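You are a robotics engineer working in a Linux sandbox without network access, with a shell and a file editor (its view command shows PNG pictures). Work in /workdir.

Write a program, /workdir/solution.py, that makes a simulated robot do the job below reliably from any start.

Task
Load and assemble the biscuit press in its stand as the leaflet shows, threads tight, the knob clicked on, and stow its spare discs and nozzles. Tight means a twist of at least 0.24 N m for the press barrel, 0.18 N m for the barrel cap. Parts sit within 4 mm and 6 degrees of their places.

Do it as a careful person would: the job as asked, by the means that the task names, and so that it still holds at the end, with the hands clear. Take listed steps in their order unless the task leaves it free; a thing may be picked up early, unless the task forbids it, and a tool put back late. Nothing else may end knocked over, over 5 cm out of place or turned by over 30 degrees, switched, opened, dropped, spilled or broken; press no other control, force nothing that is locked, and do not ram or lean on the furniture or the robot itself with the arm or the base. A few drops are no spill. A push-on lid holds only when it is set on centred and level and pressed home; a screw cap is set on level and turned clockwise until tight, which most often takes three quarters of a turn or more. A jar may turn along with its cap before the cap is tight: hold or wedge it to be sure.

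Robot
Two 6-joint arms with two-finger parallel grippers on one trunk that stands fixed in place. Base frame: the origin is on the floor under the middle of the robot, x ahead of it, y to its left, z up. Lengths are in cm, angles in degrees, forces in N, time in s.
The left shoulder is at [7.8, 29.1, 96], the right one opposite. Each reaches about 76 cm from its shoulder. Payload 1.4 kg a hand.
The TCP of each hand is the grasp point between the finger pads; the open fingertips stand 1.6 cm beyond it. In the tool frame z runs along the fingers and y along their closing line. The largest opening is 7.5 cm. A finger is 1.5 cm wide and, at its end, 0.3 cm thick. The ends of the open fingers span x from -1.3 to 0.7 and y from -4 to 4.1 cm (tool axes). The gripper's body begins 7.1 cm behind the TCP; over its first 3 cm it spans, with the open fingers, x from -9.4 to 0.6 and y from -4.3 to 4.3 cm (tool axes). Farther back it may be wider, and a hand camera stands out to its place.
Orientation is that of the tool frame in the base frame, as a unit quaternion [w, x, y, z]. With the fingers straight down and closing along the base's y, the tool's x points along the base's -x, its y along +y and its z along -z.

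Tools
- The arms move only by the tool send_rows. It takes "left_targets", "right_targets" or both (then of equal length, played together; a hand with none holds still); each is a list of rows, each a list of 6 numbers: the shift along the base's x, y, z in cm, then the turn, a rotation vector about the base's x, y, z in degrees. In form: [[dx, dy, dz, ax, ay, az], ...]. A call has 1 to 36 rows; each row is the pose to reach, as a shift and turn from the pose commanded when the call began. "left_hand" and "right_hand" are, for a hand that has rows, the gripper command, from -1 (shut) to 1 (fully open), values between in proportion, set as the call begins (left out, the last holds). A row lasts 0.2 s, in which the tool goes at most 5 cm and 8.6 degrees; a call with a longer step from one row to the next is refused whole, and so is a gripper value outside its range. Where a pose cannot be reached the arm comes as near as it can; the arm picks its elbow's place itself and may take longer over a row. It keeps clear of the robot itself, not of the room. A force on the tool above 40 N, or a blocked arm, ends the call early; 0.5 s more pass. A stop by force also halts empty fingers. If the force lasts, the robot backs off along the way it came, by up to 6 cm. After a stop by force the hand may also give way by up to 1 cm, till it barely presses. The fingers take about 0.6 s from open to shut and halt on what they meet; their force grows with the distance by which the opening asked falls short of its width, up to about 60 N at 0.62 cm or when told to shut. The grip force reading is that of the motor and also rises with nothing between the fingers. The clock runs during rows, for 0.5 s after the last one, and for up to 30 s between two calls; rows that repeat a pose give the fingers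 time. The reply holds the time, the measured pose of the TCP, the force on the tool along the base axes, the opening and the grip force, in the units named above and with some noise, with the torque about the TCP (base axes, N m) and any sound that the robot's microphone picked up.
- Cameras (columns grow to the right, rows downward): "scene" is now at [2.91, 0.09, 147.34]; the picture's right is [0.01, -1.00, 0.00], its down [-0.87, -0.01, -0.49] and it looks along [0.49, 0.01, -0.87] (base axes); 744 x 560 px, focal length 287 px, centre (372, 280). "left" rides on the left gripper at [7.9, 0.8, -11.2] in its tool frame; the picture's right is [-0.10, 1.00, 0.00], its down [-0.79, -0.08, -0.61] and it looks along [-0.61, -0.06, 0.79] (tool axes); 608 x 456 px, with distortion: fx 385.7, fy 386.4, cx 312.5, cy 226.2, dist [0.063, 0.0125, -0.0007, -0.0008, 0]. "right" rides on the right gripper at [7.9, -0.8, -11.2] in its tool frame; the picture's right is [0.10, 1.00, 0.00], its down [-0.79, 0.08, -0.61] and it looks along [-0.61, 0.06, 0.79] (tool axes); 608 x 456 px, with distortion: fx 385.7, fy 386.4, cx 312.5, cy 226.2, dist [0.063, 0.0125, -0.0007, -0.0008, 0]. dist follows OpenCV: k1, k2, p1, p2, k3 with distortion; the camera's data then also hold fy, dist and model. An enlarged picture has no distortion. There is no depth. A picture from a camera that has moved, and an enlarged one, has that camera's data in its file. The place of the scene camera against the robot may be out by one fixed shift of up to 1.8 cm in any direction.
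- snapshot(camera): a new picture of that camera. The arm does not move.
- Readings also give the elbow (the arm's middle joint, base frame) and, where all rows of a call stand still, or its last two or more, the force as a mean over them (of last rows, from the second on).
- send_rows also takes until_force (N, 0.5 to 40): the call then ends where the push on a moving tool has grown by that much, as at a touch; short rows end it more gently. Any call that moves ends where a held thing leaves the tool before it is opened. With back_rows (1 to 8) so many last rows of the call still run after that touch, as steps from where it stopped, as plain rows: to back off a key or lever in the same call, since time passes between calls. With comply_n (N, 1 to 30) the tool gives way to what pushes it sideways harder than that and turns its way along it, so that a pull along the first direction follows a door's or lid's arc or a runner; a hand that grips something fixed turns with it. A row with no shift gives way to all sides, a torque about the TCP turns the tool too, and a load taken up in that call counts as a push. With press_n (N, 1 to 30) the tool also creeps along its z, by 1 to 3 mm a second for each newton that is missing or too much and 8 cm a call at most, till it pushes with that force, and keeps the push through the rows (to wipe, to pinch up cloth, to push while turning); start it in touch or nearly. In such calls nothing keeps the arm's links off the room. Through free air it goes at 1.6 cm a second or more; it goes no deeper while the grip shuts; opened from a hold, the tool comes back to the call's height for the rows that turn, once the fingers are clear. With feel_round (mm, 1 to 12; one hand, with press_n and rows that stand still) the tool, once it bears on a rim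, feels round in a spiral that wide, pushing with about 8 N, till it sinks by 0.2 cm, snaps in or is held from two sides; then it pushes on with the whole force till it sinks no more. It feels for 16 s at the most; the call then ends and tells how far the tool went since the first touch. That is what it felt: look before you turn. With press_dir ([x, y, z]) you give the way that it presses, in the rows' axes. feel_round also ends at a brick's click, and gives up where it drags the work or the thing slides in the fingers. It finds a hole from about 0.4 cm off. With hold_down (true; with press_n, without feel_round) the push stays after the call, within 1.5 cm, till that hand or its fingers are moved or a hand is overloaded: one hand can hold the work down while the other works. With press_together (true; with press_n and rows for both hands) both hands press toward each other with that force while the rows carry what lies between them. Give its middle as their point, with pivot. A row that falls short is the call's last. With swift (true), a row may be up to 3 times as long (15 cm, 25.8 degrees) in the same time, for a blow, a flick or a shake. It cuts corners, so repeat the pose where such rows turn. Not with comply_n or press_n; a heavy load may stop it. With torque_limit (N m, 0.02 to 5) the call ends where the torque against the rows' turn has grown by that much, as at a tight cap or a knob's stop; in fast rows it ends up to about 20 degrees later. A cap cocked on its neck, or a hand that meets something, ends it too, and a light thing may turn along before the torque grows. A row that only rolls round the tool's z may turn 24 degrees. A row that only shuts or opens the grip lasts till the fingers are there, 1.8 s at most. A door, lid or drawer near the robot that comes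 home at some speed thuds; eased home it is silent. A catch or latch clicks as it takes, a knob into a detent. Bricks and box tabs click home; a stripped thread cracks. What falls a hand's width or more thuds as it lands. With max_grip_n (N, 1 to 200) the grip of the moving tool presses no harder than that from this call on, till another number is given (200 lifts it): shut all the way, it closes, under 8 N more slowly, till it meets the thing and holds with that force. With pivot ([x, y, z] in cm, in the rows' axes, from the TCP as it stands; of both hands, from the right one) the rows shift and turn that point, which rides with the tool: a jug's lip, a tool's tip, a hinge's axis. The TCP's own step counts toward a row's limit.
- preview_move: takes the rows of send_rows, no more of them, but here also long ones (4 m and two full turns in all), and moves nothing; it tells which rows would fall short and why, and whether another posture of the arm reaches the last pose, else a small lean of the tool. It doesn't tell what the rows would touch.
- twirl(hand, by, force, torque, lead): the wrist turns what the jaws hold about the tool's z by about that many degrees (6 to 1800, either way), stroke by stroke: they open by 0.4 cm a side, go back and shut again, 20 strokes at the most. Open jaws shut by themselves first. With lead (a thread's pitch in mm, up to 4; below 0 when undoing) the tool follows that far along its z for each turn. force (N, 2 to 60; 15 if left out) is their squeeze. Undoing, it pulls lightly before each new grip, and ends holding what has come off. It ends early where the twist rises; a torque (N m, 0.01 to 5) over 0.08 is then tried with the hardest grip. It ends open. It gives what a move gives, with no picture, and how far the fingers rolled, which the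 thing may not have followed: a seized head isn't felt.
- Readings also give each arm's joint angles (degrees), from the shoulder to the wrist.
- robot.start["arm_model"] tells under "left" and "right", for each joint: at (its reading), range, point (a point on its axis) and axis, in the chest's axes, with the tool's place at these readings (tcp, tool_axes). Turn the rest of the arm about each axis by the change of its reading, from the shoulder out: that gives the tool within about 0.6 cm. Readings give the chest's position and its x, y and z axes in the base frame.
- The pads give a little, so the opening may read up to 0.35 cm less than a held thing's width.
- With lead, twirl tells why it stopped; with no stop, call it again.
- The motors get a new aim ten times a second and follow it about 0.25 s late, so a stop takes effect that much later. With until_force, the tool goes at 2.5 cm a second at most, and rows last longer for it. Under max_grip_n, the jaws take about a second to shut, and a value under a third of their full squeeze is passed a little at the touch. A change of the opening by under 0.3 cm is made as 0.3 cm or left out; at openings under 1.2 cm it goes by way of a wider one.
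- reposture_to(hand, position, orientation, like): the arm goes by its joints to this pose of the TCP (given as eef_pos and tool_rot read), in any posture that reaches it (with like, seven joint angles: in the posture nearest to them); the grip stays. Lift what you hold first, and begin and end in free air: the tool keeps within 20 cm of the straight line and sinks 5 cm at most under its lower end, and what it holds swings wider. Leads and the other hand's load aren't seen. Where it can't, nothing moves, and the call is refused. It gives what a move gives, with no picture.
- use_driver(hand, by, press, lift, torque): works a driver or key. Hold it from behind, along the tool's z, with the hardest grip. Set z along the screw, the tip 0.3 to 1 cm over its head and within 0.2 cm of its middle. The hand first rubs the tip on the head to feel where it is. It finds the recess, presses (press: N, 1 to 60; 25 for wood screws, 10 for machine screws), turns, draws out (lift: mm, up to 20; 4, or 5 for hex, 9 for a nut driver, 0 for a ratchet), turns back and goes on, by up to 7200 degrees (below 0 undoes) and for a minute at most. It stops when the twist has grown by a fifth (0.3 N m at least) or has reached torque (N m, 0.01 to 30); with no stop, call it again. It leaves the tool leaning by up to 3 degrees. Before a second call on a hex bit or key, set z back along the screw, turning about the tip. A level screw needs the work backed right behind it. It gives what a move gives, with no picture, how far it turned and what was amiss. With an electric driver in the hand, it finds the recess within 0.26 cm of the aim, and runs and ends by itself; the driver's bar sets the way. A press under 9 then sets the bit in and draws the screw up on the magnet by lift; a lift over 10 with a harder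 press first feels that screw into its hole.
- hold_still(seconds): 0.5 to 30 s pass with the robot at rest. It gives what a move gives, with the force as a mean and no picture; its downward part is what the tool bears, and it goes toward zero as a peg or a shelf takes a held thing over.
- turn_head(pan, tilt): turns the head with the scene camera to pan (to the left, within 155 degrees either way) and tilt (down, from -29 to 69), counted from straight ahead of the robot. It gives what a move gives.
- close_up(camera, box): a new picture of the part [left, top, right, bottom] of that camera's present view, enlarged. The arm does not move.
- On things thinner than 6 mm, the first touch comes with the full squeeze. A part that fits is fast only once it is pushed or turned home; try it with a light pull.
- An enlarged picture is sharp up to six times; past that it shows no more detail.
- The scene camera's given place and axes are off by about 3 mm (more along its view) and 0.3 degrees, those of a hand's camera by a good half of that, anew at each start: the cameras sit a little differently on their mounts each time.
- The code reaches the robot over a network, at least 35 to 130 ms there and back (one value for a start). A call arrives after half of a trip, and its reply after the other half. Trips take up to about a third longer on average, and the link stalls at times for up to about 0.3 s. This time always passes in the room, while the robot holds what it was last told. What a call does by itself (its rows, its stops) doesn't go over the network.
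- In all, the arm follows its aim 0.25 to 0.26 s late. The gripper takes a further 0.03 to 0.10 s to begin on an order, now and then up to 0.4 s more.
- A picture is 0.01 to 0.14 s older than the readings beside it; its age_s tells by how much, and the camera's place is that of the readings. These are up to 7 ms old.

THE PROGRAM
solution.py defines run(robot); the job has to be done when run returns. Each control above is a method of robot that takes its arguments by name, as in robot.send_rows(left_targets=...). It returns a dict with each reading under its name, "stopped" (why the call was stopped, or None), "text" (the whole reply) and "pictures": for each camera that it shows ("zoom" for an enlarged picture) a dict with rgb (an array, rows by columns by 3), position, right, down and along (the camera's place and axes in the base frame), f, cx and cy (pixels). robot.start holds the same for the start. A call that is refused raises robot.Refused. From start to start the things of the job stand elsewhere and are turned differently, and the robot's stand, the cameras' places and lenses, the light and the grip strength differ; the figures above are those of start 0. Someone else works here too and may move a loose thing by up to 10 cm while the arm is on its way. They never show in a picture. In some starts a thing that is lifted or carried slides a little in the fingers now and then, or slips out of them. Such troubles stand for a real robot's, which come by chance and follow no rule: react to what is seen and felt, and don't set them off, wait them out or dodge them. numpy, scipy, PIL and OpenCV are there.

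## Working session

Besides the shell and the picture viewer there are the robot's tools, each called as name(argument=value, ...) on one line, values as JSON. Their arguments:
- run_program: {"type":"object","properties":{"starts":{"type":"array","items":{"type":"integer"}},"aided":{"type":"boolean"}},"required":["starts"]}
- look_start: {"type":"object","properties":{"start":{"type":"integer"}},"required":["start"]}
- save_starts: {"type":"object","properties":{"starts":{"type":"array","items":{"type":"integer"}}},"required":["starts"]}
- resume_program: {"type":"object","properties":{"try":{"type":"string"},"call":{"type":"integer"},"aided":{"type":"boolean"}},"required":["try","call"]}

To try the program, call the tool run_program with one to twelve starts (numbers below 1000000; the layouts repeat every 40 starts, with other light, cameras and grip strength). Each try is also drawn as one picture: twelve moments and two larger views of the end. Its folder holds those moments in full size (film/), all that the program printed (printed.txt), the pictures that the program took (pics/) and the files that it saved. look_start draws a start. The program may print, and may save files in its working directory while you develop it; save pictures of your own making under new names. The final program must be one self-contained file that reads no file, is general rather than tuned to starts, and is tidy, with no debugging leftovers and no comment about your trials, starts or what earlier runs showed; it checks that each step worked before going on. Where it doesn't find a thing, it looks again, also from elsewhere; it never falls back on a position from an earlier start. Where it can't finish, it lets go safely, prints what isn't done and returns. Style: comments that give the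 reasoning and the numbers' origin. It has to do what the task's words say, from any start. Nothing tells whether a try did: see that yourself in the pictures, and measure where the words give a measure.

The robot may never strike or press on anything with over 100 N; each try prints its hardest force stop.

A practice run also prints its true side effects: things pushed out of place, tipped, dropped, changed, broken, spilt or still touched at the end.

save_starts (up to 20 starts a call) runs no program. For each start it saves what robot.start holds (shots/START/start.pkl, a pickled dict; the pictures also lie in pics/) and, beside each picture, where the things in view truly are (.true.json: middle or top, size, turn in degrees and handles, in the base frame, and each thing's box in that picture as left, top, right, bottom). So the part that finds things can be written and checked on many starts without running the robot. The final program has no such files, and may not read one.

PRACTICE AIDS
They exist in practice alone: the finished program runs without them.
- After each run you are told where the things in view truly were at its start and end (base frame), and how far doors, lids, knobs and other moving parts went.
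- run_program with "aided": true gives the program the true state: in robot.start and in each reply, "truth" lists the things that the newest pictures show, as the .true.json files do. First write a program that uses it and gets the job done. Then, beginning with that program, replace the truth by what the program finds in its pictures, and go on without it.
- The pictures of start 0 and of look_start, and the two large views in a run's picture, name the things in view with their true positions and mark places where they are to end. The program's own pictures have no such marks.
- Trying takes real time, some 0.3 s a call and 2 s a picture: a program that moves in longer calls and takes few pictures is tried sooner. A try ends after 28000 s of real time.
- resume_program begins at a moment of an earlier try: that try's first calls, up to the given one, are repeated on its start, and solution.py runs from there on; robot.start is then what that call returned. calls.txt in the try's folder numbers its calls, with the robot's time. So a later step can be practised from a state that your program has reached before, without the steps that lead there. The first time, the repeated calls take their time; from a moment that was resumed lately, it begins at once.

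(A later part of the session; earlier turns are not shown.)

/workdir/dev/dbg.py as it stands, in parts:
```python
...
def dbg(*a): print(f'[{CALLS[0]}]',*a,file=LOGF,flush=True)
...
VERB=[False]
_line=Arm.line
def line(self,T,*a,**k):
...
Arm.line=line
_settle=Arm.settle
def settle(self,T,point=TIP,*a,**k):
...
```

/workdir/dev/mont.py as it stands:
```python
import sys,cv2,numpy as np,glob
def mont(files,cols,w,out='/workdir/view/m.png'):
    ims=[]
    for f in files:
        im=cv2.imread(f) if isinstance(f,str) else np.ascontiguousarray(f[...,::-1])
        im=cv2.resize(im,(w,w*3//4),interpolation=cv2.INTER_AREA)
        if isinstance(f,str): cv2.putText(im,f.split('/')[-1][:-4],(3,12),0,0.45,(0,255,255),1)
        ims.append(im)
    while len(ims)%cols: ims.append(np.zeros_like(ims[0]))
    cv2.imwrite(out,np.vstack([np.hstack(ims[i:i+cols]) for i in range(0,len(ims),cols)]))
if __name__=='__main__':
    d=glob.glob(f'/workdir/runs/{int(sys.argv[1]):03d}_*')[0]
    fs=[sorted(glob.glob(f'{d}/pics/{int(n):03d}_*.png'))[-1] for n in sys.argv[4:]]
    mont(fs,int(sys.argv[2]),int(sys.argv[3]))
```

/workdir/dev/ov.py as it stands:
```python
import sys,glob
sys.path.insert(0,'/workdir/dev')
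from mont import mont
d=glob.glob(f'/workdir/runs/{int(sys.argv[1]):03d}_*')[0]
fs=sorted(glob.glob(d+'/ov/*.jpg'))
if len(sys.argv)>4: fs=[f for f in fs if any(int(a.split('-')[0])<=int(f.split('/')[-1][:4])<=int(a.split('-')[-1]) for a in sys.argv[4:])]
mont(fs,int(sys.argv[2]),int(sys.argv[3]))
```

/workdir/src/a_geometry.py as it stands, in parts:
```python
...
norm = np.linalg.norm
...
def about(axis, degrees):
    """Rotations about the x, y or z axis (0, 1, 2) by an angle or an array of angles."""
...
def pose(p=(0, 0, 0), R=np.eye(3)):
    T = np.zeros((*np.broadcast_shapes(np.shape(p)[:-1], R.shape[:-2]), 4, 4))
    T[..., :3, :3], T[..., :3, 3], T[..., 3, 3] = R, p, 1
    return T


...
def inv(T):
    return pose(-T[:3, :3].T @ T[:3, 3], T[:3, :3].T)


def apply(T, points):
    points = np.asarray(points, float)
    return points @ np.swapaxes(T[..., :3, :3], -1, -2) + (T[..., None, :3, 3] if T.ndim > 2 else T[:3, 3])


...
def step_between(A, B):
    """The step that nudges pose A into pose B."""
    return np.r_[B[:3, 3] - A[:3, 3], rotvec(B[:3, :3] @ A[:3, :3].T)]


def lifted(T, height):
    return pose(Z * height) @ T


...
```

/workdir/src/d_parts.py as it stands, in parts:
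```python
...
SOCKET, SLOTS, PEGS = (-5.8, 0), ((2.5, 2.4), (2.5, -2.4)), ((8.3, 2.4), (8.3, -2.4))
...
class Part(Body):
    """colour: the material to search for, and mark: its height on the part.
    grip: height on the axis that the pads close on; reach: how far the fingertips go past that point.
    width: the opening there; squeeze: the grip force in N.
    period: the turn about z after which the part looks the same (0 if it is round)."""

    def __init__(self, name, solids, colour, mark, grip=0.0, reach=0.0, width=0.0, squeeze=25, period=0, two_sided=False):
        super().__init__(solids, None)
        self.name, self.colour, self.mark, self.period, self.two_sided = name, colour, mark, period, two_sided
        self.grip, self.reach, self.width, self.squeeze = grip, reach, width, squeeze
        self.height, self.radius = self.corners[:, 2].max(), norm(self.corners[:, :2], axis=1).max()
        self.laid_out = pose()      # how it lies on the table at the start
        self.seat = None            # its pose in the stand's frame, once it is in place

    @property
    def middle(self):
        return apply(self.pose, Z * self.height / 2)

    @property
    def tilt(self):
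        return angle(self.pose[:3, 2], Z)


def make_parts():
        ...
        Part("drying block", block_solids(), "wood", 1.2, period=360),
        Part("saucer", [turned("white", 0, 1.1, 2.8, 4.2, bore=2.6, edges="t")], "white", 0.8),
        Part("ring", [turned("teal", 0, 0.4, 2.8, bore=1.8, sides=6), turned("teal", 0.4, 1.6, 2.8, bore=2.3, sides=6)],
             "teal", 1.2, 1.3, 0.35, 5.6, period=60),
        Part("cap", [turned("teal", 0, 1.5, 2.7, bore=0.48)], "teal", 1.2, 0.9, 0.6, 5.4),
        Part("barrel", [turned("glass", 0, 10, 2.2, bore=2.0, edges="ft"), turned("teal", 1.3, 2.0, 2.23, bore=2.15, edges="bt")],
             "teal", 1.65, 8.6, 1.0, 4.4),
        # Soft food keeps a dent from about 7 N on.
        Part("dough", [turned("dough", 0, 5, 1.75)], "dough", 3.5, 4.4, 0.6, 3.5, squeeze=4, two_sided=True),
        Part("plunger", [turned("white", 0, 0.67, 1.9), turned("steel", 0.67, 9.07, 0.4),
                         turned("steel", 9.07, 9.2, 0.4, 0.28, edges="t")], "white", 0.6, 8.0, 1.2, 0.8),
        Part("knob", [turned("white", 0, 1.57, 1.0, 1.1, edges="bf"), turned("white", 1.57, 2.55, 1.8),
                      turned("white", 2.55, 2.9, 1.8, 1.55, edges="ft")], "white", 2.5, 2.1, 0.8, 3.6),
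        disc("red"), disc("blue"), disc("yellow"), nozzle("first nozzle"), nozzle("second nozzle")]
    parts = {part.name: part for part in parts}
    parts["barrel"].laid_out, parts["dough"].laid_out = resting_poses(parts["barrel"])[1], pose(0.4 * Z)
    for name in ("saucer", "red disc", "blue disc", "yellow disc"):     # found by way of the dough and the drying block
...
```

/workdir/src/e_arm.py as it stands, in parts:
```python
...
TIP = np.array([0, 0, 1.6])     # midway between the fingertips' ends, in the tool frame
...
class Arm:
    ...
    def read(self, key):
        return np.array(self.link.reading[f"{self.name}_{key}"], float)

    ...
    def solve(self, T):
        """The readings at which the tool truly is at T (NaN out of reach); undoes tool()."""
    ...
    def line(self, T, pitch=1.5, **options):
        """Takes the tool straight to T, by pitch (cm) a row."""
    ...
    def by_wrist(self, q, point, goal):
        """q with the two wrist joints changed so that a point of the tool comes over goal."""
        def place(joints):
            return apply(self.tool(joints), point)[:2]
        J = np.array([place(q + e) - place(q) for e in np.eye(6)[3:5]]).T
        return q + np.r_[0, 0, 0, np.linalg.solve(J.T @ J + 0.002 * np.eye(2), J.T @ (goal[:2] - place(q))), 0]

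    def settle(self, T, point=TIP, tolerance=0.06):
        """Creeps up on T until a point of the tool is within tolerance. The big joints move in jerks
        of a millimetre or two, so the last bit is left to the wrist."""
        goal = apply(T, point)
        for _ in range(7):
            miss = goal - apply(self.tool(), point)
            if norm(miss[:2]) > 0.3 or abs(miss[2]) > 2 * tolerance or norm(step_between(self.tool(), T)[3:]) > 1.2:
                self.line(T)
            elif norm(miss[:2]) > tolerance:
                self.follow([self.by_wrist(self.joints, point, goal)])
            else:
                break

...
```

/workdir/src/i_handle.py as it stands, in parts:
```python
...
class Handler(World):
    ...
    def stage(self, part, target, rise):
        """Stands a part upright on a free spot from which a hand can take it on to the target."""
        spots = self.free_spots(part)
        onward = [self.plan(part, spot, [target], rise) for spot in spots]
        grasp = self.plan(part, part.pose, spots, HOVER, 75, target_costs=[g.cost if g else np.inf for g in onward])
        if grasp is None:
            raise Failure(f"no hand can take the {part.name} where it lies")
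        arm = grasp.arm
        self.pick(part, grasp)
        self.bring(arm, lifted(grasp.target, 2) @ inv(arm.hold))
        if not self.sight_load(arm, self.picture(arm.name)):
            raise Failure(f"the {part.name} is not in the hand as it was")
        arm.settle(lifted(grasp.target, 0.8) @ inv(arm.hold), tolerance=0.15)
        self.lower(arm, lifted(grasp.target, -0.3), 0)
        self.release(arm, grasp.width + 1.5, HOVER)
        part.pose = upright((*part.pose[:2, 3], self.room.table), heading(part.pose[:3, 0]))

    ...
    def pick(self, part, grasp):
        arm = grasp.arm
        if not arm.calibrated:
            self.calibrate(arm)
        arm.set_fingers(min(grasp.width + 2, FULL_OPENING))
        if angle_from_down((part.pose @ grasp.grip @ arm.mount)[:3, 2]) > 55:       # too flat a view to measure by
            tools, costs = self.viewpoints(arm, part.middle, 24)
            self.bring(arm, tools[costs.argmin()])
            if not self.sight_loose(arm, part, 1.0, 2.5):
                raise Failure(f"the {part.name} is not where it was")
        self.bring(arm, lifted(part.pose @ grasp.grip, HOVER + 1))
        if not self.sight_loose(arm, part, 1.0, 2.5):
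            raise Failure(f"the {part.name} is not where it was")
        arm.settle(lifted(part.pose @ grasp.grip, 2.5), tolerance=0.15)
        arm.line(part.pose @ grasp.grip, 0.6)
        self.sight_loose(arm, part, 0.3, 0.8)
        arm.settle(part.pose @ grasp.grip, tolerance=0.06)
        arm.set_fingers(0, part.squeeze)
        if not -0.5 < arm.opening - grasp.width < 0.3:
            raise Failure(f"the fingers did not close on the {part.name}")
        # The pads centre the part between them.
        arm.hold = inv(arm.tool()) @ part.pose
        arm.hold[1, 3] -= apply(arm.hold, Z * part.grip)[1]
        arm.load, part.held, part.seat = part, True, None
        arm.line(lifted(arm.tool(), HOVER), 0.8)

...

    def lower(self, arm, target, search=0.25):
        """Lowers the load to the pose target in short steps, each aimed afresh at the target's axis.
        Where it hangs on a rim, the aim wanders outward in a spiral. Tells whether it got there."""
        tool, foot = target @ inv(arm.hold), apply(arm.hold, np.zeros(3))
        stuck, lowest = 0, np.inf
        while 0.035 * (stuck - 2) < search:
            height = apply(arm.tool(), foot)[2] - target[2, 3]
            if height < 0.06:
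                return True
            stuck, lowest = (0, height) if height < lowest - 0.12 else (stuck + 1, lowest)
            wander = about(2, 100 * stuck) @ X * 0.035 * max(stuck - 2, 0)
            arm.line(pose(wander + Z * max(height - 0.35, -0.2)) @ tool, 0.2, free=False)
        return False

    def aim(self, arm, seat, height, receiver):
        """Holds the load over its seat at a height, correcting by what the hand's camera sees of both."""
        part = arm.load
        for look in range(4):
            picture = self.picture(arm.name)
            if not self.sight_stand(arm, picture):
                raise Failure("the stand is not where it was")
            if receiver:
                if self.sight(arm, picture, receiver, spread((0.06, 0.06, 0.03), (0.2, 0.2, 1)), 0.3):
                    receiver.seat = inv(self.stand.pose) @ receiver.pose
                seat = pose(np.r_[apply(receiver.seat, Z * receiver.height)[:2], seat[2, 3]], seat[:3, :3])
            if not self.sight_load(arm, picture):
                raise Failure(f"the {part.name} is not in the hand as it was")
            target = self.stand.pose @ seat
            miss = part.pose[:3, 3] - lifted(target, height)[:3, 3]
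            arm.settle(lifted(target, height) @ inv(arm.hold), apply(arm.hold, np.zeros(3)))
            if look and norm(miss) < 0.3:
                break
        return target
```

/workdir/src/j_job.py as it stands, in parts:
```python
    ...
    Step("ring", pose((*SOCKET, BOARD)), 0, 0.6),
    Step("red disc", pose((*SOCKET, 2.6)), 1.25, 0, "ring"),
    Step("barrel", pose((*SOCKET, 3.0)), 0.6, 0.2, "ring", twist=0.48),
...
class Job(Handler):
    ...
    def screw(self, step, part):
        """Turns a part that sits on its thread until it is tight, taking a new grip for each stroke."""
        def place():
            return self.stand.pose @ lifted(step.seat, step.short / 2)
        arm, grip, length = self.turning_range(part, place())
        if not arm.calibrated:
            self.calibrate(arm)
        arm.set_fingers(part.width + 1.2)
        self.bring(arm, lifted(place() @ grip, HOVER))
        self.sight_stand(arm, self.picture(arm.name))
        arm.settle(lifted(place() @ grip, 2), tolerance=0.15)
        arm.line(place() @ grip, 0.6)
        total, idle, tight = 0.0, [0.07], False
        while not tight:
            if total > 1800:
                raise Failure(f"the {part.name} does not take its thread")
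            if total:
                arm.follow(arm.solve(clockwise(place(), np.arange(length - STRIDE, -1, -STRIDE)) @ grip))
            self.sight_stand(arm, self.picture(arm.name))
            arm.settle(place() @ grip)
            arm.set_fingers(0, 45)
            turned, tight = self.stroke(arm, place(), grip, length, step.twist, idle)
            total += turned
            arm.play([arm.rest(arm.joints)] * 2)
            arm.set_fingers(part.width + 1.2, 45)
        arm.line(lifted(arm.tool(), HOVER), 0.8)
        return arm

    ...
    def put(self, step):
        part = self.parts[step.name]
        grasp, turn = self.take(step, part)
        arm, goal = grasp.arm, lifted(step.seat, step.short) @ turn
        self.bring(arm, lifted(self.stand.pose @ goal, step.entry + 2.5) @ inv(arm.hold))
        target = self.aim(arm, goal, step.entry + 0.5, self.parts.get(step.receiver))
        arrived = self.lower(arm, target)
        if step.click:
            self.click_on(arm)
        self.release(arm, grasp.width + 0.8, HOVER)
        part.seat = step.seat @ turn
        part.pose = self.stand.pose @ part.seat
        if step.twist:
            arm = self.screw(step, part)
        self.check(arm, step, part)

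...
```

run_program(starts=[9], aided=true)

```text
start 9: the program ran to its end; ended at 617 s after 338 calls; force stops 0; side effects: press dough is still touched; picture: runs/023_start9/film.png
truly, at the start (base frame, cm): press stand middle [44.6, -1.9, 74.9], turned -80.0 degrees; six-sided end ring middle [29.5, 21.8, 73.8], turned 70.0 degrees; pattern disc middle [42.0, -18.1, 75.4], turned -87.0 degrees; pattern disc middle [44.4, -25.3, 76.4], turned -87.0 degrees; pattern disc middle [40.1, -25.5, 76.4], turned -87.0 degrees; chilled dough roll middle [29.1, 10.0, 75.9], turned 93.0 degrees; plunger middle [47.8, 24.3, 77.6], turned 13.0 degrees; piping nozzle middle [30.6, -7.6, 74.9], turned -70.0 degrees; piping nozzle middle [25.8, -15.2, 74.9], turned 140.0 degrees; press barrel middle [40.6, 19.6, 75.3], turned 91.0 degrees; barrel cap middle [31.3, 34.1, 73.7], turned 106.0 degrees; plunger knob middle [33.6, 0.5, 74.4], turned -49.0 degrees; saucer middle [29.1, 10.0, 73.6], turned 93.0 degrees; drying block middle [42.2, -21.9, 74.4], turned -87.0 degrees; pineapple biscuit middle [33.2, 48.6, 74.5], turned 170.0 degrees; pineapple biscuit middle [27.3, 48.6, 74.5], turned -70.0 degrees
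truly, at the end (base frame, cm): press stand middle [44.5, -2.0, 74.9], turned -80.0 degrees; six-sided end ring middle [43.5, 3.8, 76.0], turned -23.0 degrees; pattern disc middle [44.4, -25.3, 76.4], turned -87.0 degrees; pattern disc middle [40.1, -25.5, 76.4], turned -87.0 degrees; chilled dough roll middle [29.1, 10.0, 75.9], turned 94.0 degrees; plunger middle [47.8, 24.3, 77.6], turned 13.0 degrees; piping nozzle middle [30.6, -7.6, 74.9], turned -70.0 degrees; piping nozzle middle [25.8, -15.2, 74.9], turned 140.0 degrees; press barrel middle [43.5, 3.8, 81.0], turned 114.0 degrees; barrel cap middle [31.3, 34.1, 73.7], turned 106.0 degrees; plunger knob middle [33.6, 0.5, 74.4], turned -49.0 degrees; saucer middle [29.1, 10.0, 73.6], turned 93.0 degrees; drying block middle [42.2, -21.9, 74.4], turned -87.0 degrees; leaflet middle [63.8, -1.4, 86.3], turned -89.0 degrees; pineapple biscuit middle [27.3, 48.6, 74.5], turned -70.0 degrees; pineapple biscuit middle [33.2, 48.6, 74.5], turned 170.0 degrees
```

```bash
cd /workdir; grep -v -e 'bear' -e 'line miss' -e 'sight' -e settle -e fingers runs/023*/dbg.txt | cut -c1-250
```

```text
[8] {'stand': [45.7, -2.2, 75.6], 'drying block': [43.3, -22.2, 75.0], 'saucer': [30.2, 9.8, 74.2], 'ring': [30.6, 21.6, 74.5], 'cap': [32.4, 34.0, 74.4], 'barrel': [41.9, 19.3, 75.7], 'dough': [30.2, 9.8, 76.6], 'plunger': [49.1, 24.2, 78.3], 'knob'
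[8] SAVED survey
[25] take ('left', np.float64(0.2), 'tilt', np.float64(0.0)) 0.6s
[37] lower True 0.0s
[40] SEAT ring [-5.76  0.04  2.28] 0.9448567310538581 d ring[43.6, 3.7, 76.0]y-20t0
[40] SAVED ring
[55] take ('right', np.float64(0.3), 'tilt', np.float64(0.0)) 0.6s
[81] lower False 0.1s
[84] SEAT red disc [-5.84  0.27  2.52] 0.8966110984780029 n disc[43.7, 3.8, 76.3]y63t21 n disc[44.4, -25.3, 76.4]y-87t93 n disc[40.1, -25.5, 76.4]y-87t93
[84] SAVED red disc
[106] lower False 0.0s
[119] take ('left', np.float64(0.0), 'tilt', np.float64(0.0)) 3.1s
[150] lower False 0.1s
[152] turning_range ('left', np.float64(7.500000000870506), 180.0) 0.1s
[179] stroke (180.0, False) 0.1s
[206] stroke (180.0, False) 0.1s
[235] stroke (180.0, False) 0.1s
[261] stroke (180.0, False) 0.1s
[285] stroke (180.0, False) 0.1s
[310] stroke (180.0, False) 0.1s
[321] stroke (20.0, True) 0.0s
[325] SEAT barrel [-5.81 -0.03  2.99] 1.9422356872260589 barrel[43.5, 3.8, 81.0]y114t0 el cap[31.3, 34.1, 73.7]y106t0
[325] SAVED barrel
[338] Traceback (most recent call last):
  File "solution.py", line 1609, in run
    w.put(step); dbg('SEAT',step.name,p.seat[:3,3],p.tilt,tr(w.link.reading,[step.name.split()[-1]])); save(w,step.name)
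    ~~~~~^^^^^^
  File "solution.py", line 1495, in put
    grasp, turn = self.take(step, part)
                  ~~~~~~~~~^^^^^^^^^^^^
  File "solution.py", line 1593, in g
    try: r=f(self,*a,**k)
           ~^^^^^^^^^^^^^
  File "solution.py", line 1490, in take
    self.pick(part, grasp)
    ~~~~~~~~~^^^^^^^^^^^^^
  File "solution.py", line 1329, in pick
```

```bash
cd /workdir && awk -F'[][]' '($2>=55&&$2<=160)||$2>=320||$2==""' runs/023*/dbg.txt | cut -c1-170 | grep -v -e '^  File' -e '^    ' | head -120; python3 dev/ov.py 23 3 500 60-84 325-338
```

```text
[55] take ('right', np.float64(0.3), 'tilt', np.float64(0.0)) 0.6s
[57]   sight stand True sc 0.55 seen 92 cam [ 0.09 -0.12 -0.15 -0.29  0.57 -0.08] body [-0.    0.04  0.    0.   -0.    0.06]
[57]   sight ring True sc 0.28 seen 32 cam [-0.01  0.02  0.01 -0.01 -0.01 -0.01] body [ 0.   -0.01 -0.01  0.03  0.    0.2 ]
[57]   sight_load red disc True sc 0.61 seen 18 cam [-0.  0. -0. -0.  0.  0.] body [ 0.15 -0.06  0.01 -0.46 -1.39  0.06]
[64]   settle 7 calls, miss [0.09 0.07 0.19] [ 0.01 -0.37  0.08]
[65]   sight stand True sc 0.48 seen 105 cam [-0.    0.04 -0.03 -0.05  0.05  0.07] body [ 0.02 -0.02  0.    0.   -0.   -0.16]
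[65]   sight ring True sc 0.22 seen 28 cam [-0.    0.01  0.   -0.    0.    0.  ] body [ 0.   -0.01 -0.    0.02 -0.01  0.01]
[65]   sight_load red disc True sc 0.48 seen 19 cam [-0.  0. -0. -0. -0. -0.] body [ 0.06 -0.03  0.09 -0.1  -0.67  0.03]
[69]   settle 4 calls, miss [-0.05 -0.    0.06] [ 0.36  0.06 -0.09]
[70]    line miss [-0.22  0.01 -0.21 -0.29  0.54  0.11] F [-0.7 -0.4  0.2] M [ 0.01  0.   -0.02]
[71]    line miss [-0.12  0.   -0.26 -0.14  0.4   0.01] F [-1.2 -0.7  0.3] M [-0.01  0.   -0.02]
[72]    line miss [-0.05 -0.05 -0.35 -0.14  0.4   0.01] F [-1.4 -2.1  0.5] M [ 0.03 -0.02  0.03]
[73]    line miss [-0.07 -0.12 -0.39 -0.28  0.39 -0.08] F [-0.9 -1.7  0.9] M [ 0.03 -0.02  0.04]
[74]    line miss [-0.11 -0.09 -0.35 -0.28  0.4   0.02] F [-0.7 -0.6  0.6] M [ 0.03 -0.04  0.03]
[75]    line miss [-0.16  0.03 -0.35 -0.21  0.33  0.12] F [-1.4 -2.2  0.4] M [ 0.02 -0.03 -0.01]
[76]    line miss [-0.17 -0.07 -0.35 -0.21  0.33  0.02] F [-3.5 -3.8 -0.5] M [-0.03 -0.04  0.  ]
[77]    line miss [-0.24 -0.35 -0.39 -0.51  0.6  -0.18] F [2.4 2.  1.1] M [ 0.01  0.04 -0.04]
[78]    line miss [-0.1  -0.14 -0.33 -0.57  0.25 -0.08] F [-0.4  0.2  0.4] M [ 0.04  0.01 -0.03]
[79]    line miss [-0.12  0.04 -0.28 -0.42  0.25  0.12] F [-3.6 -2.5 -0.1] M [-0.01 -0.03  0.02]
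[80]    line miss [-0.43 -0.32 -0.43 -1.    0.8   0.12] F [ 0.6  0.  -0.4] M [0.01 0.   0.04]
[81]    line miss [-0.28 -0.39 -0.3  -0.87  0.67 -0.38] F [-1.7 -1.3  2. ] M [ 0.07 -0.03  0.  ]
[81] lower False 0.1s
[82]   fingers 5.2 -> 5.24 0.0
[84]   sight stand True sc 0.55 seen 110 cam [ 0.01 -0.02 -0.12 -0.07  0.15 -0.08] body [ 0.02  0.04  0.    0.   -0.    0.16]
[84]   sight red disc True sc 0.22 seen 7 cam [-0.03 -0.01  0.   -0.    0.    0.02] body [ 0.25  0.08 -0.08  0.87  0.23 -0.02]
[84] SEAT red disc [-5.84  0.27  2.52] 0.8966110984780029 n disc[43.7, 3.8, 76.3]y63t21 n disc[44.4, -25.3, 76.4]y-87t93 n disc[40.1, -25.5, 76.4]y-87t93
[84] SAVED red disc
[85]   fingers 6.4 -> 6.42 0.1
[88]   sight barrel True sc 0.72 seen 44 cam [ 0.05  0.09  0.41 -0.17 -0.07  0.  ] body [-0.14  0.1  -0.07  1.1   0.03 -0.07]
[90]   sight barrel True sc 0.23 seen 52 cam [ 0.03  0.02 -0.11  0.06  0.02 -0.01] body [-0.25 -0.34  0.02  1.84 -0.29  0.96]
[91]   settle 1 calls, miss [0.12 0.09 0.05] [ 0.29 -0.52 -0.01]
[93]   sight barrel True sc 0.40 seen 31 cam [ 0.2  -0.   -0.09  0.06  0.11  0.01] body [-0.23  0.1   0.03 -0.81 -0.03 -2.39]
[97]   settle 4 calls, miss [-0.01  0.02  0.03] [ 0.16  0.25 -0.09]
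[98]   fingers 0 -> 4.44 24.6
[101]   sight_load barrel True sc 0.58 seen 30 cam [-0.  0. -0.  0.  0.  0.] body [ 0.01 -0.28  0.43 -1.11 -0.16 -0.13]
[102]   settle 1 calls, miss [ 0.11 -0.08  0.26] [-0.31 -0.33 -0.16]
[103]    line miss [-0.01 -0.14  0.14 -0.32  0.15  0.02] F [-0.2  0.  -0.3] M [-0.01  0.    0.03]
[104]    line miss [-0.11 -0.04 -0.24  0.37 -0.14 -0.44] F [-0.4 -0.7  0.5] M [ 0.02  0.03 -0.02]
[105]    line miss [-0.04 -0.04 -0.35  0.37  0.49  0.2 ] F [-0.9 -0.3  1.2] M [0.07 0.01 0.05]
[106]    line miss [-0.07  0.08 -0.34  0.37  0.17 -0.03] F [-0.3 -0.6  0.7] M [ 0.03 -0.03  0.01]
[106] lower False 0.0s
[107]   fingers 5.9 -> 5.91 0.1
[109]   fingers 6.4 -> 6.39 0.1
[111]   sight barrel True sc 0.49 seen 51 cam [ 0.15 -0.03  0.04 -0.08  0.54  0.02] body [-0.35  0.19  0.    0.07 -0.39 -0.76]
[113]   settle 2 calls, miss [-0.05  0.01 -0.  ] [ 0.07 -0.2   0.26]
[115]   sight barrel True sc 0.49 seen 55 cam [-0.07  0.04  0.13  0.06 -0.03 -0.  ] body [ 0.12 -0.12 -0.01 -0.05  0.03  0.46]
[117]   settle 2 calls, miss [0.01 0.   0.12] [-0.13 -0.01 -0.07]
[118]   fingers 0 -> 4.42 23.2
[119] take ('left', np.float64(0.0), 'tilt', np.float64(0.0)) 3.1s
[121]   sight stand True sc 0.82 seen 139 cam [-0.28 -0.12 -0.09 -0.01 -1.04 -0.06] body [ 0.02  0.05 -0.   -0.    0.    0.  ]
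[121]   sight ring True sc 0.51 seen 34 cam [ 0.08  0.03 -0.02 -0.02 -0.06 -0.06] body [-0.04 -0.01  0.01  0.05  0.03 -0.09]
[121]   sight_load barrel True sc 0.30 seen 54 cam [ 0. -0. -0. -0.  0. -0.] body [-0.04  0.03  0.1   0.44 -0.55 -0.  ]
[128]   settle 7 calls, miss [-0.08 -0.16  0.12] [ 0.11 -0.06 -0.28]
[129]   sight stand True sc 0.80 seen 137 cam [-0.07  0.01 -0.09  0.12 -0.34  0.11] body [-0.04 -0.09  0.   -0.    0.   -0.17]
[129]   sight ring True sc 0.47 seen 32 cam [ 0.07 -0.03  0.01  0.    0.03 -0.  ] body [-0.05  0.02 -0.01 -0.01 -0.07 -0.38]
[129]   sight_load barrel True sc 0.35 seen 55 cam [-0.  0.  0.  0. -0.  0.] body [ 0.01 -0.01 -0.02 -0.07  0.13 -0.01]
[134]   settle 5 calls, miss [0.04 0.03 0.06] [-0.26  0.11  0.24]
[135]   sight stand True sc 0.81 seen 145 cam [-0.04  0.   -0.01  0.04 -0.1   0.02] body [ 0.04 -0.06 -0.   -0.    0.   -0.09]
[135]   sight ring True sc 0.45 seen 22 cam [ 0.05  0.   -0.   -0.    0.   -0.03] body [-0.06  0.    0.   -0.01 -0.05  0.06]
[135]   sight_load barrel True sc 0.32 seen 54 cam [-0. -0. -0. -0.  0. -0.] body [ 0.    0.    0.03  0.07 -0.18 -0.01]
[135]   settle 0 calls, miss [-0.   -0.05  0.03] [-0.37  0.37  0.17]
[136]    line miss [ 0.05  0.03 -0.35  0.15  0.06 -0.03] F [-1.9  0.6 -1.4] M [ 0.02 -0.03 -0.01]
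[137]    line miss [ 0.04  0.06 -0.29  0.03  0.25  0.17] F [ 0.8  0.3 -1.1] M [ 0.02  0.01 -0.02]
[138]    line miss [-0.02  0.11 -0.29  0.34  0.19 -0.03] F [ 0.1  0.5 -0.2] M [ 0.01  0.01 -0.01]
[139]    line miss [-0.01 -0.   -0.16  0.03  0.25  0.07] F [-0.3  0.2 -1. ] M [-0.02 -0.02  0.01]
[140]    line miss [ 0.16  0.09 -0.29  0.19 -0.07  0.16] F [-3.1  2.1 -1.3] M [-0.03 -0.02  0.03]
[141]    line miss [ 0.11  0.08 -0.34  0.15  0.07  0.17] F [-3.9  2.  -0.7] M [ 0.01 -0.04 -0.01]
[142]    line miss [ 0.    0.05 -0.31  0.2   0.15  0.07] F [ 1.4 -0.2  0.7] M [-0.02  0.02 -0.03]
[143]    line miss [ 0.1   0.07 -0.35  0.15  0.07  0.17] F [ 0.2 -0.1  1.3] M [ 0.   -0.01  0.03]
[144]    line miss [-0.03  0.06 -0.38  0.25  0.24 -0.03] F [ 1.5 -0.4  1.2] M [ 0.02 -0.03  0.01]
[145]    line miss [-0.09  0.13 -0.39  0.25  0.24  0.07] F [2.7 0.  2.1] M [ 0.02 -0.01  0.02]
[146]    line miss [ 0.04  0.07 -0.31  0.2   0.15 -0.03] F [-2.2  1.6  2.3] M [-0.02 -0.08 -0.02]
[147]    line miss [ 0.07 -0.04 -0.39  0.15  0.07  0.07] F [ 1.1 -1.3 -0.9] M [-0.01  0.01 -0.02]
[148]    line miss [-0.01  0.18 -0.34  0.31  0.33  0.37] F [ 0.8 -1.3  0.6] M [-0.02 -0.03  0.  ]
[149]    line miss [-0.13  0.05 -0.33  0.31  0.55  0.07] F [-0.9  0.2 -0.6] M [-0.01 -0.03  0.  ]
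[150]    line miss [ 0.24 -0.06 -0.32  0.1   0.2  -0.23] F [-2.7  1.9 -0.8] M [0.   0.03 0.02]
[150] lower False 0.1s
[151]   fingers 5.2 -> 5.22 0.1
[152] turning_range ('left', np.float64(7.500000000870506), 180.0) 0.1s
[153]   fingers 5.6000000000000005 -> 5.61 0.0
[155]   sight stand True sc 0.86 seen 36 cam [-0.1  -0.05 -0.01 -0.01 -0.08 -0.09] body [ 0.04  0.04  0.   -0.    0.    0.11]
[156]   settle 1 calls, miss [ 0.09 -0.07  0.12] [-0.03 -0.15  0.06]
[158]   sight stand True sc 0.80 seen 49 cam [ 0.01  0.    0.05  0.09 -0.31  0.04] body [-0.06 -0.02 -0.   -0.    0.   -0.04]
[160]   settle 2 calls, miss [-0.01 -0.   -0.03] [ 0.03  0.06 -0.03]
[320]    bear 12.0 z 85.79 lag -2.37 F [-4.2  1.9 12.3] M [-0.01 -0.18  0.52]
[321]    bear 12.0 z 85.79 lag -3.17 F [-2.9  1.8 11.6] M [-0.01 -0.19  0.6 ]
[321] stroke (20.0, True) 0.0s
[323]   fingers 5.6000000000000005 -> 5.59 0.2
[325]   sight stand True sc 0.81 seen 48 cam [-0.05  0.03  0.05  0.01 -0.2   0.06] body [ 0.01 -0.03 -0.    0.    0.   -0.18]
[325]   sight barrel True sc 0.30 seen 53 cam [ 0.01  0.01  0.   -0.02  0.01 -0.  ] body [-0.03  0.01 -0.01  1.56 -1.16  0.03]
[325] SEAT barrel [-5.81 -0.03  2.99] 1.9422356872260589 barrel[43.5, 3.8, 81.0]y114t0 el cap[31.3, 34.1, 73.7]y106t0
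[325] SAVED barrel
[326]   fingers 5.5 -> 5.59 0.1
[328]   sight dough True sc 0.75 seen 25 cam [-0.03 -0.12  0.4   0.46 -0.24  0.01] body [-0.18 -0.46 -0.01 -0.36  0.19 -1.12]
[330]   settle 2 calls, miss [-0.06 -0.05  0.2 ] [-0.14 -0.12  0.03]
[332]   sight dough True sc 0.71 seen 25 cam [-0.02  0.03  0.15  0.29 -0.29 -0.  ] body [-0.14 -0.08 -0.01 -0.29  0.3  -2.12]
[337]   settle 5 calls, miss [-0.01  0.02  0.07] [0.14 0.13 0.32]
[338]   fingers 0 -> 2.83 4.6
[338] Traceback (most recent call last):
<run_path>.Failure: the fingers did not close on the dough
```

View /workdir/view/m.png

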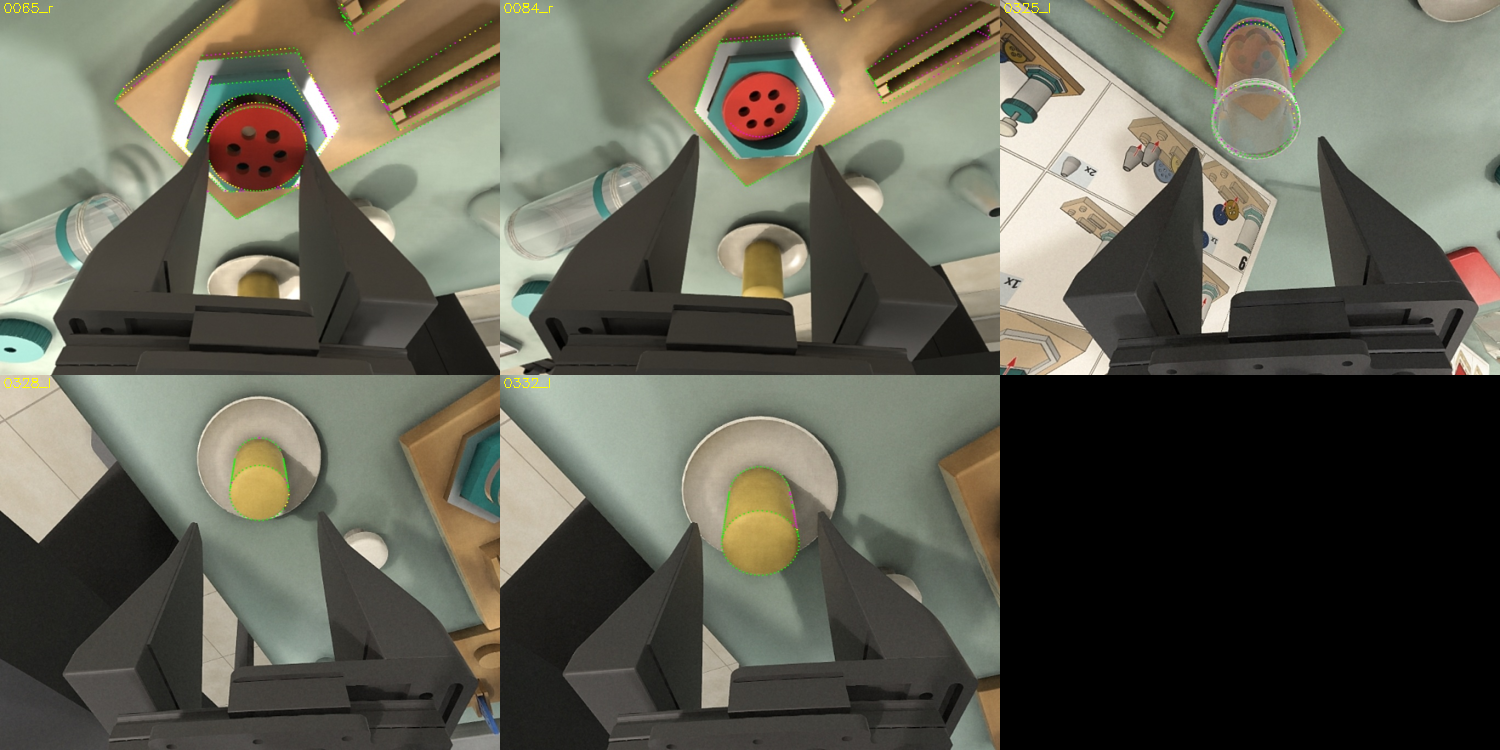

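```bash
cd /workdir && python3 - <<'E'
s=open('src/i_handle.py').read()
a=s.index('    def lower('); b=s.index('    def aim(')
s=s[:a]+'''    def lower(self, arm, target, rim=0.0):
        """Lowers the load in short steps until it is at the pose target or bears on something, and returns
        the height that is left. Above a rim of the given height the wrist keeps it over the target's axis;
        should it hang on that rim, the wrist feels for the way in along a spiral."""
        tool, foot = target @ inv(arm.hold), apply(arm.hold, np.zeros(3))
        stuck, lowest = 0, np.inf
        while True:
            height = apply(arm.tool(), foot)[2] - target[2, 3]
            stuck, lowest = (0, height) if height < lowest - 0.1 else (stuck + 1, lowest)
            inside = height < rim - 0.3
            if height < 0.05 or stuck > (14 if rim > 0.5 and not inside else 1):
                return height
            drop = min(0.5 if inside else 0.3, height + 0.1)
            if inside:
                arm.line(lifted(tool, height - drop), 0.25, free=False)
            else:
                wander = about(2, 137.5 * stuck) @ X * 0.08 * np.sqrt(max(stuck - 1, 0))     # spread evenly, like seeds in a sunflower
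                arm.follow([arm.by_wrist(arm.solve(lifted(arm.tool(), -drop)), foot, target[:3, 3] + wander)], free=False)

'''+s[b:]
s=s.replace("self.lower(arm, lifted(grasp.target, -0.3), 0)","self.lower(arm, lifted(grasp.target, -0.3))")
s=s.replace("apply(arm.hold, np.zeros(3)))\n            if look","apply(arm.hold, np.zeros(3)), (0.06, 0.3))\n            if look")
s=s.replace("tolerance=0.15)","tolerance=(0.15, 0.4))").replace(", tolerance=0.06)",")")
s=s.replace("if not -0.5 < arm.opening - grasp.width < 0.3:","if not -part.give < arm.opening - grasp.width < 0.3:")
open('src/i_handle.py','w').write(s)
s=open('src/e_arm.py').read()
s=s.replace("def settle(self, T, point=TIP, tolerance=0.06):","def settle(self, T, point=TIP, tolerance=(0.06, 0.12)):")
s=s.replace("within tolerance. The big joints move in jerks\n        of a millimetre","within tolerance, sideways and in height. The big joints\n        move in jerks of a millimetre")
s=s.replace("abs(miss[2]) > 2 * tolerance or","abs(miss[2]) > tolerance[1] or").replace("elif norm(miss[:2]) > tolerance:","elif norm(miss[:2]) > tolerance[0]:")
open('src/e_arm.py','w').write(s)
s=open('src/d_parts.py').read()
s=s.replace("squeeze=25, period=0","squeeze=25, give=0.38, period=0").replace("self.grip, self.reach, self.width, self.squeeze = grip, reach, width, squeeze","self.grip, self.reach, self.width, self.squeeze, self.give = grip, reach, width, squeeze, give")
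s=s.replace("squeeze: the grip force in N.","squeeze: the grip force in N; give: how much less the opening may read.")
s=s.replace("squeeze=4, two_sided","squeeze=3, give=1.0, two_sided")
open('src/d_parts.py','w').write(s)
s=open('src/j_job.py').read()
s=s.replace("tolerance=0.15)","tolerance=(0.15, 0.4))").replace("arm.settle(place() @ grip)","arm.settle(place() @ grip, tolerance=(0.06, 0.2))")
s=s.replace('''        arrived = self.lower(arm, target)
''','''        self.lower(arm, target, step.entry)
        if not step.entry:
            arm.settle(target @ inv(arm.hold), apply(arm.hold, np.zeros(3)), (0.04, 0.4))
''').replace("step.entry + 0.5, self","step.entry + 0.7, self").replace("pose((*SOCKET, 2.6)), 1.25,","pose((*SOCKET, 2.6)), 1.4,")
open('src/j_job.py','w').write(s)
s=open('dev/dbg.py').read()
a=s.index('_line=Arm.line'); b=s.index('_settle=Arm.settle')
s=s[:a]+'''_follow=Arm.follow
def follow(self,path,*a,**k):
    r=_follow(self,path,*a,**k)
    if VERB[0]: dbg('   follow at',(self.tool()@self.hold)[:3,3] if self.load else '','miss',step_between(self.tool(),self.tool(path[-1])),'F',self.read('contact_force'))
    return r
Arm.follow=follow
'''+s[b:]
open('dev/dbg.py','w').write(s)
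E
echo '023_*/state_325.pkl' > dev/resume.txt; dev/mk.sh dev/dbg.py dev/exp11.py
cat > dev/log.sh <<'E'
#!/bin/bash
# log.sh RUN [from to] : brief or full dbg log
f=$(ls -d /workdir/runs/$(printf %03d $1)_*${S:+start$S} | head -1)/dbg.txt
if [ -z "$2" ]; then grep -v -e '   bear' -e 'follow at' -e '  sight' -e '  settle' -e '  fingers' -e '^  File' -e '^    ' -e SAVED $f | sed 's/np.float64//g' | cut -c1-220
else awk -F'[][]' -v a=$2 -v b=$3 '($2>=a&&$2<=b)' $f | sed 's/np.float64//g; s/  */ /g' | cut -c1-200; fi
E
chmod +x dev/log.sh
```

```text
(no output)
```

resume_program(try="023_start9", call=325, aided=true)

```text
start 9: the program ran to its end; ended at 1091 s after 288 calls; force stops 0; side effects: press dough broken; press nozzle0 is still touched; picture: runs/024_start9/film.png
truly, at the start (base frame, cm): press stand middle [44.6, -1.9, 74.9], turned -80.0 degrees; six-sided end ring middle [29.5, 21.8, 73.8], turned 70.0 degrees; pattern disc middle [42.0, -18.1, 75.4], turned -87.0 degrees; pattern disc middle [44.4, -25.3, 76.4], turned -87.0 degrees; pattern disc middle [40.1, -25.5, 76.4], turned -87.0 degrees; chilled dough roll middle [29.1, 10.0, 75.9], turned 93.0 degrees; plunger middle [47.8, 24.3, 77.6], turned 13.0 degrees; piping nozzle middle [30.6, -7.6, 74.9], turned -70.0 degrees; piping nozzle middle [25.8, -15.2, 74.9], turned 140.0 degrees; press barrel middle [40.6, 19.6, 75.3], turned 91.0 degrees; barrel cap middle [31.3, 34.1, 73.7], turned 106.0 degrees; plunger knob middle [33.6, 0.5, 74.4], turned -49.0 degrees; saucer middle [29.1, 10.0, 73.6], turned 93.0 degrees; drying block middle [42.2, -21.9, 74.4], turned -87.0 degrees; pineapple biscuit middle [33.2, 48.6, 74.5], turned 170.0 degrees; pineapple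 biscuit middle [27.3, 48.6, 74.5], turned -70.0 degrees
truly, at the end (base frame, cm): press stand middle [44.6, -2.0, 74.9], turned -80.0 degrees; six-sided end ring middle [43.5, 3.8, 76.0], turned -22.0 degrees; pattern disc middle [43.6, 3.8, 75.8], turned 58.0 degrees; pattern disc middle [42.8, -5.0, 77.4], turned 70.0 degrees; pattern disc middle [47.4, -3.8, 77.4], turned 101.0 degrees; chilled dough roll middle [43.7, 3.7, 77.4], turned 68.0 degrees; plunger middle [43.6, 3.7, 83.5], turned -123.0 degrees; piping nozzle middle [48.3, -9.7, 79.0], turned -100.0 degrees; piping nozzle middle [25.8, -15.2, 74.9], turned 140.0 degrees; press barrel middle [43.5, 3.8, 81.0], turned 112.0 degrees; barrel cap middle [28.7, 8.2, 74.6], turned -159.0 degrees; plunger knob middle [22.4, 0.5, 74.6], turned -119.0 degrees; drying block middle [42.2, -21.9, 74.4], turned -87.0 degrees; leaflet middle [63.8, -1.4, 86.3], turned -89.0 degrees; pineapple biscuit middle [27.3, 48.6, 74.5], turned -70.0 degrees; saucer middle [28.9, 10.0, 73.6], turned 92.0 degrees
```

```bash
cd /workdir; dev/log.sh 24
```

```text
[338] take ('left', (0.5), 'tilt', (0.0)) 0.5s
[367] lower -0.19179823638909 0.1s
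[370] SEAT dough [-5.91  0.    2.96] 0.9477477374498009 h roll[43.4, 3.9, 78.5]y68t0
[380] take ('left', (0.5), 'tilt', (15.0)) 0.3s
[410] lower 4.942820492975656 0.1s
[413] SEAT plunger [-5.84 -0.11  7.87] 2.9870274769727105 lunger[43.5, 3.7, 85.6]y-126t0 r knob[33.6, 0.5, 74.4]y-49t0
[424] take ('left', (0.7), 'tilt', (8.0)) 0.3s
[451] lower 2.9071646332703693 0.1s
[453] turning_range ('left', (7.500000000870506), 180.0) 0.1s
[468] stroke (10.0, True) 0.0s
[472] SEAT cap [-5.8  0.  12. ] 0.00011459665254114654 el cap[40.7, 4.7, 87.9]y-124t86
[474] TEXT send_rows None ["left joints allow a turn about the tool's z of: [50.0, -190.0]", 'heard: thud']
[485] take ('left', (0.4), 'tilt', (8.0)) 0.5s
[509] lower 0.3086634866597109 0.0s
[520] TEXT send_rows None ["left joints allow a turn about the tool's z of: [40.0, -10.0]", 'heard: thud']
[521] SEAT knob [-5.8  0.  16.2] 0.00011459665254114654 r knob[22.4, 0.5, 74.6]y-119t65
[538] take ('right', (0.0), 'tilt', (30.0)) 0.3s
[557] lower 0.03282846113987148 0.1s
[560] SEAT blue disc [2.44 2.27 4.5 ] 89.68493009135054 n disc[43.6, 3.8, 75.8]y58t0 n disc[44.5, -25.3, 76.4]y-87t93 n disc[47.4, -3.8, 77.4]y100t90
[572] take ('right', (0.0), 'tilt', (30.0)) 0.2s
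[593] lower 0.9296331635370194 0.1s
[596] SEAT yellow disc [ 2.54 -2.4   4.34] 91.16250296845948 n disc[43.6, 3.8, 75.8]y58t0 n disc[42.8, -5.0, 77.4]y70t95 n disc[47.4, -3.8, 77.4]y101t90
[606] take ('right', (0.4), 'tilt', (0.0)) 0.4s
[613] Traceback (most recent call last):
<run_path>.Failure: the first nozzle is not in the hand as it was
```

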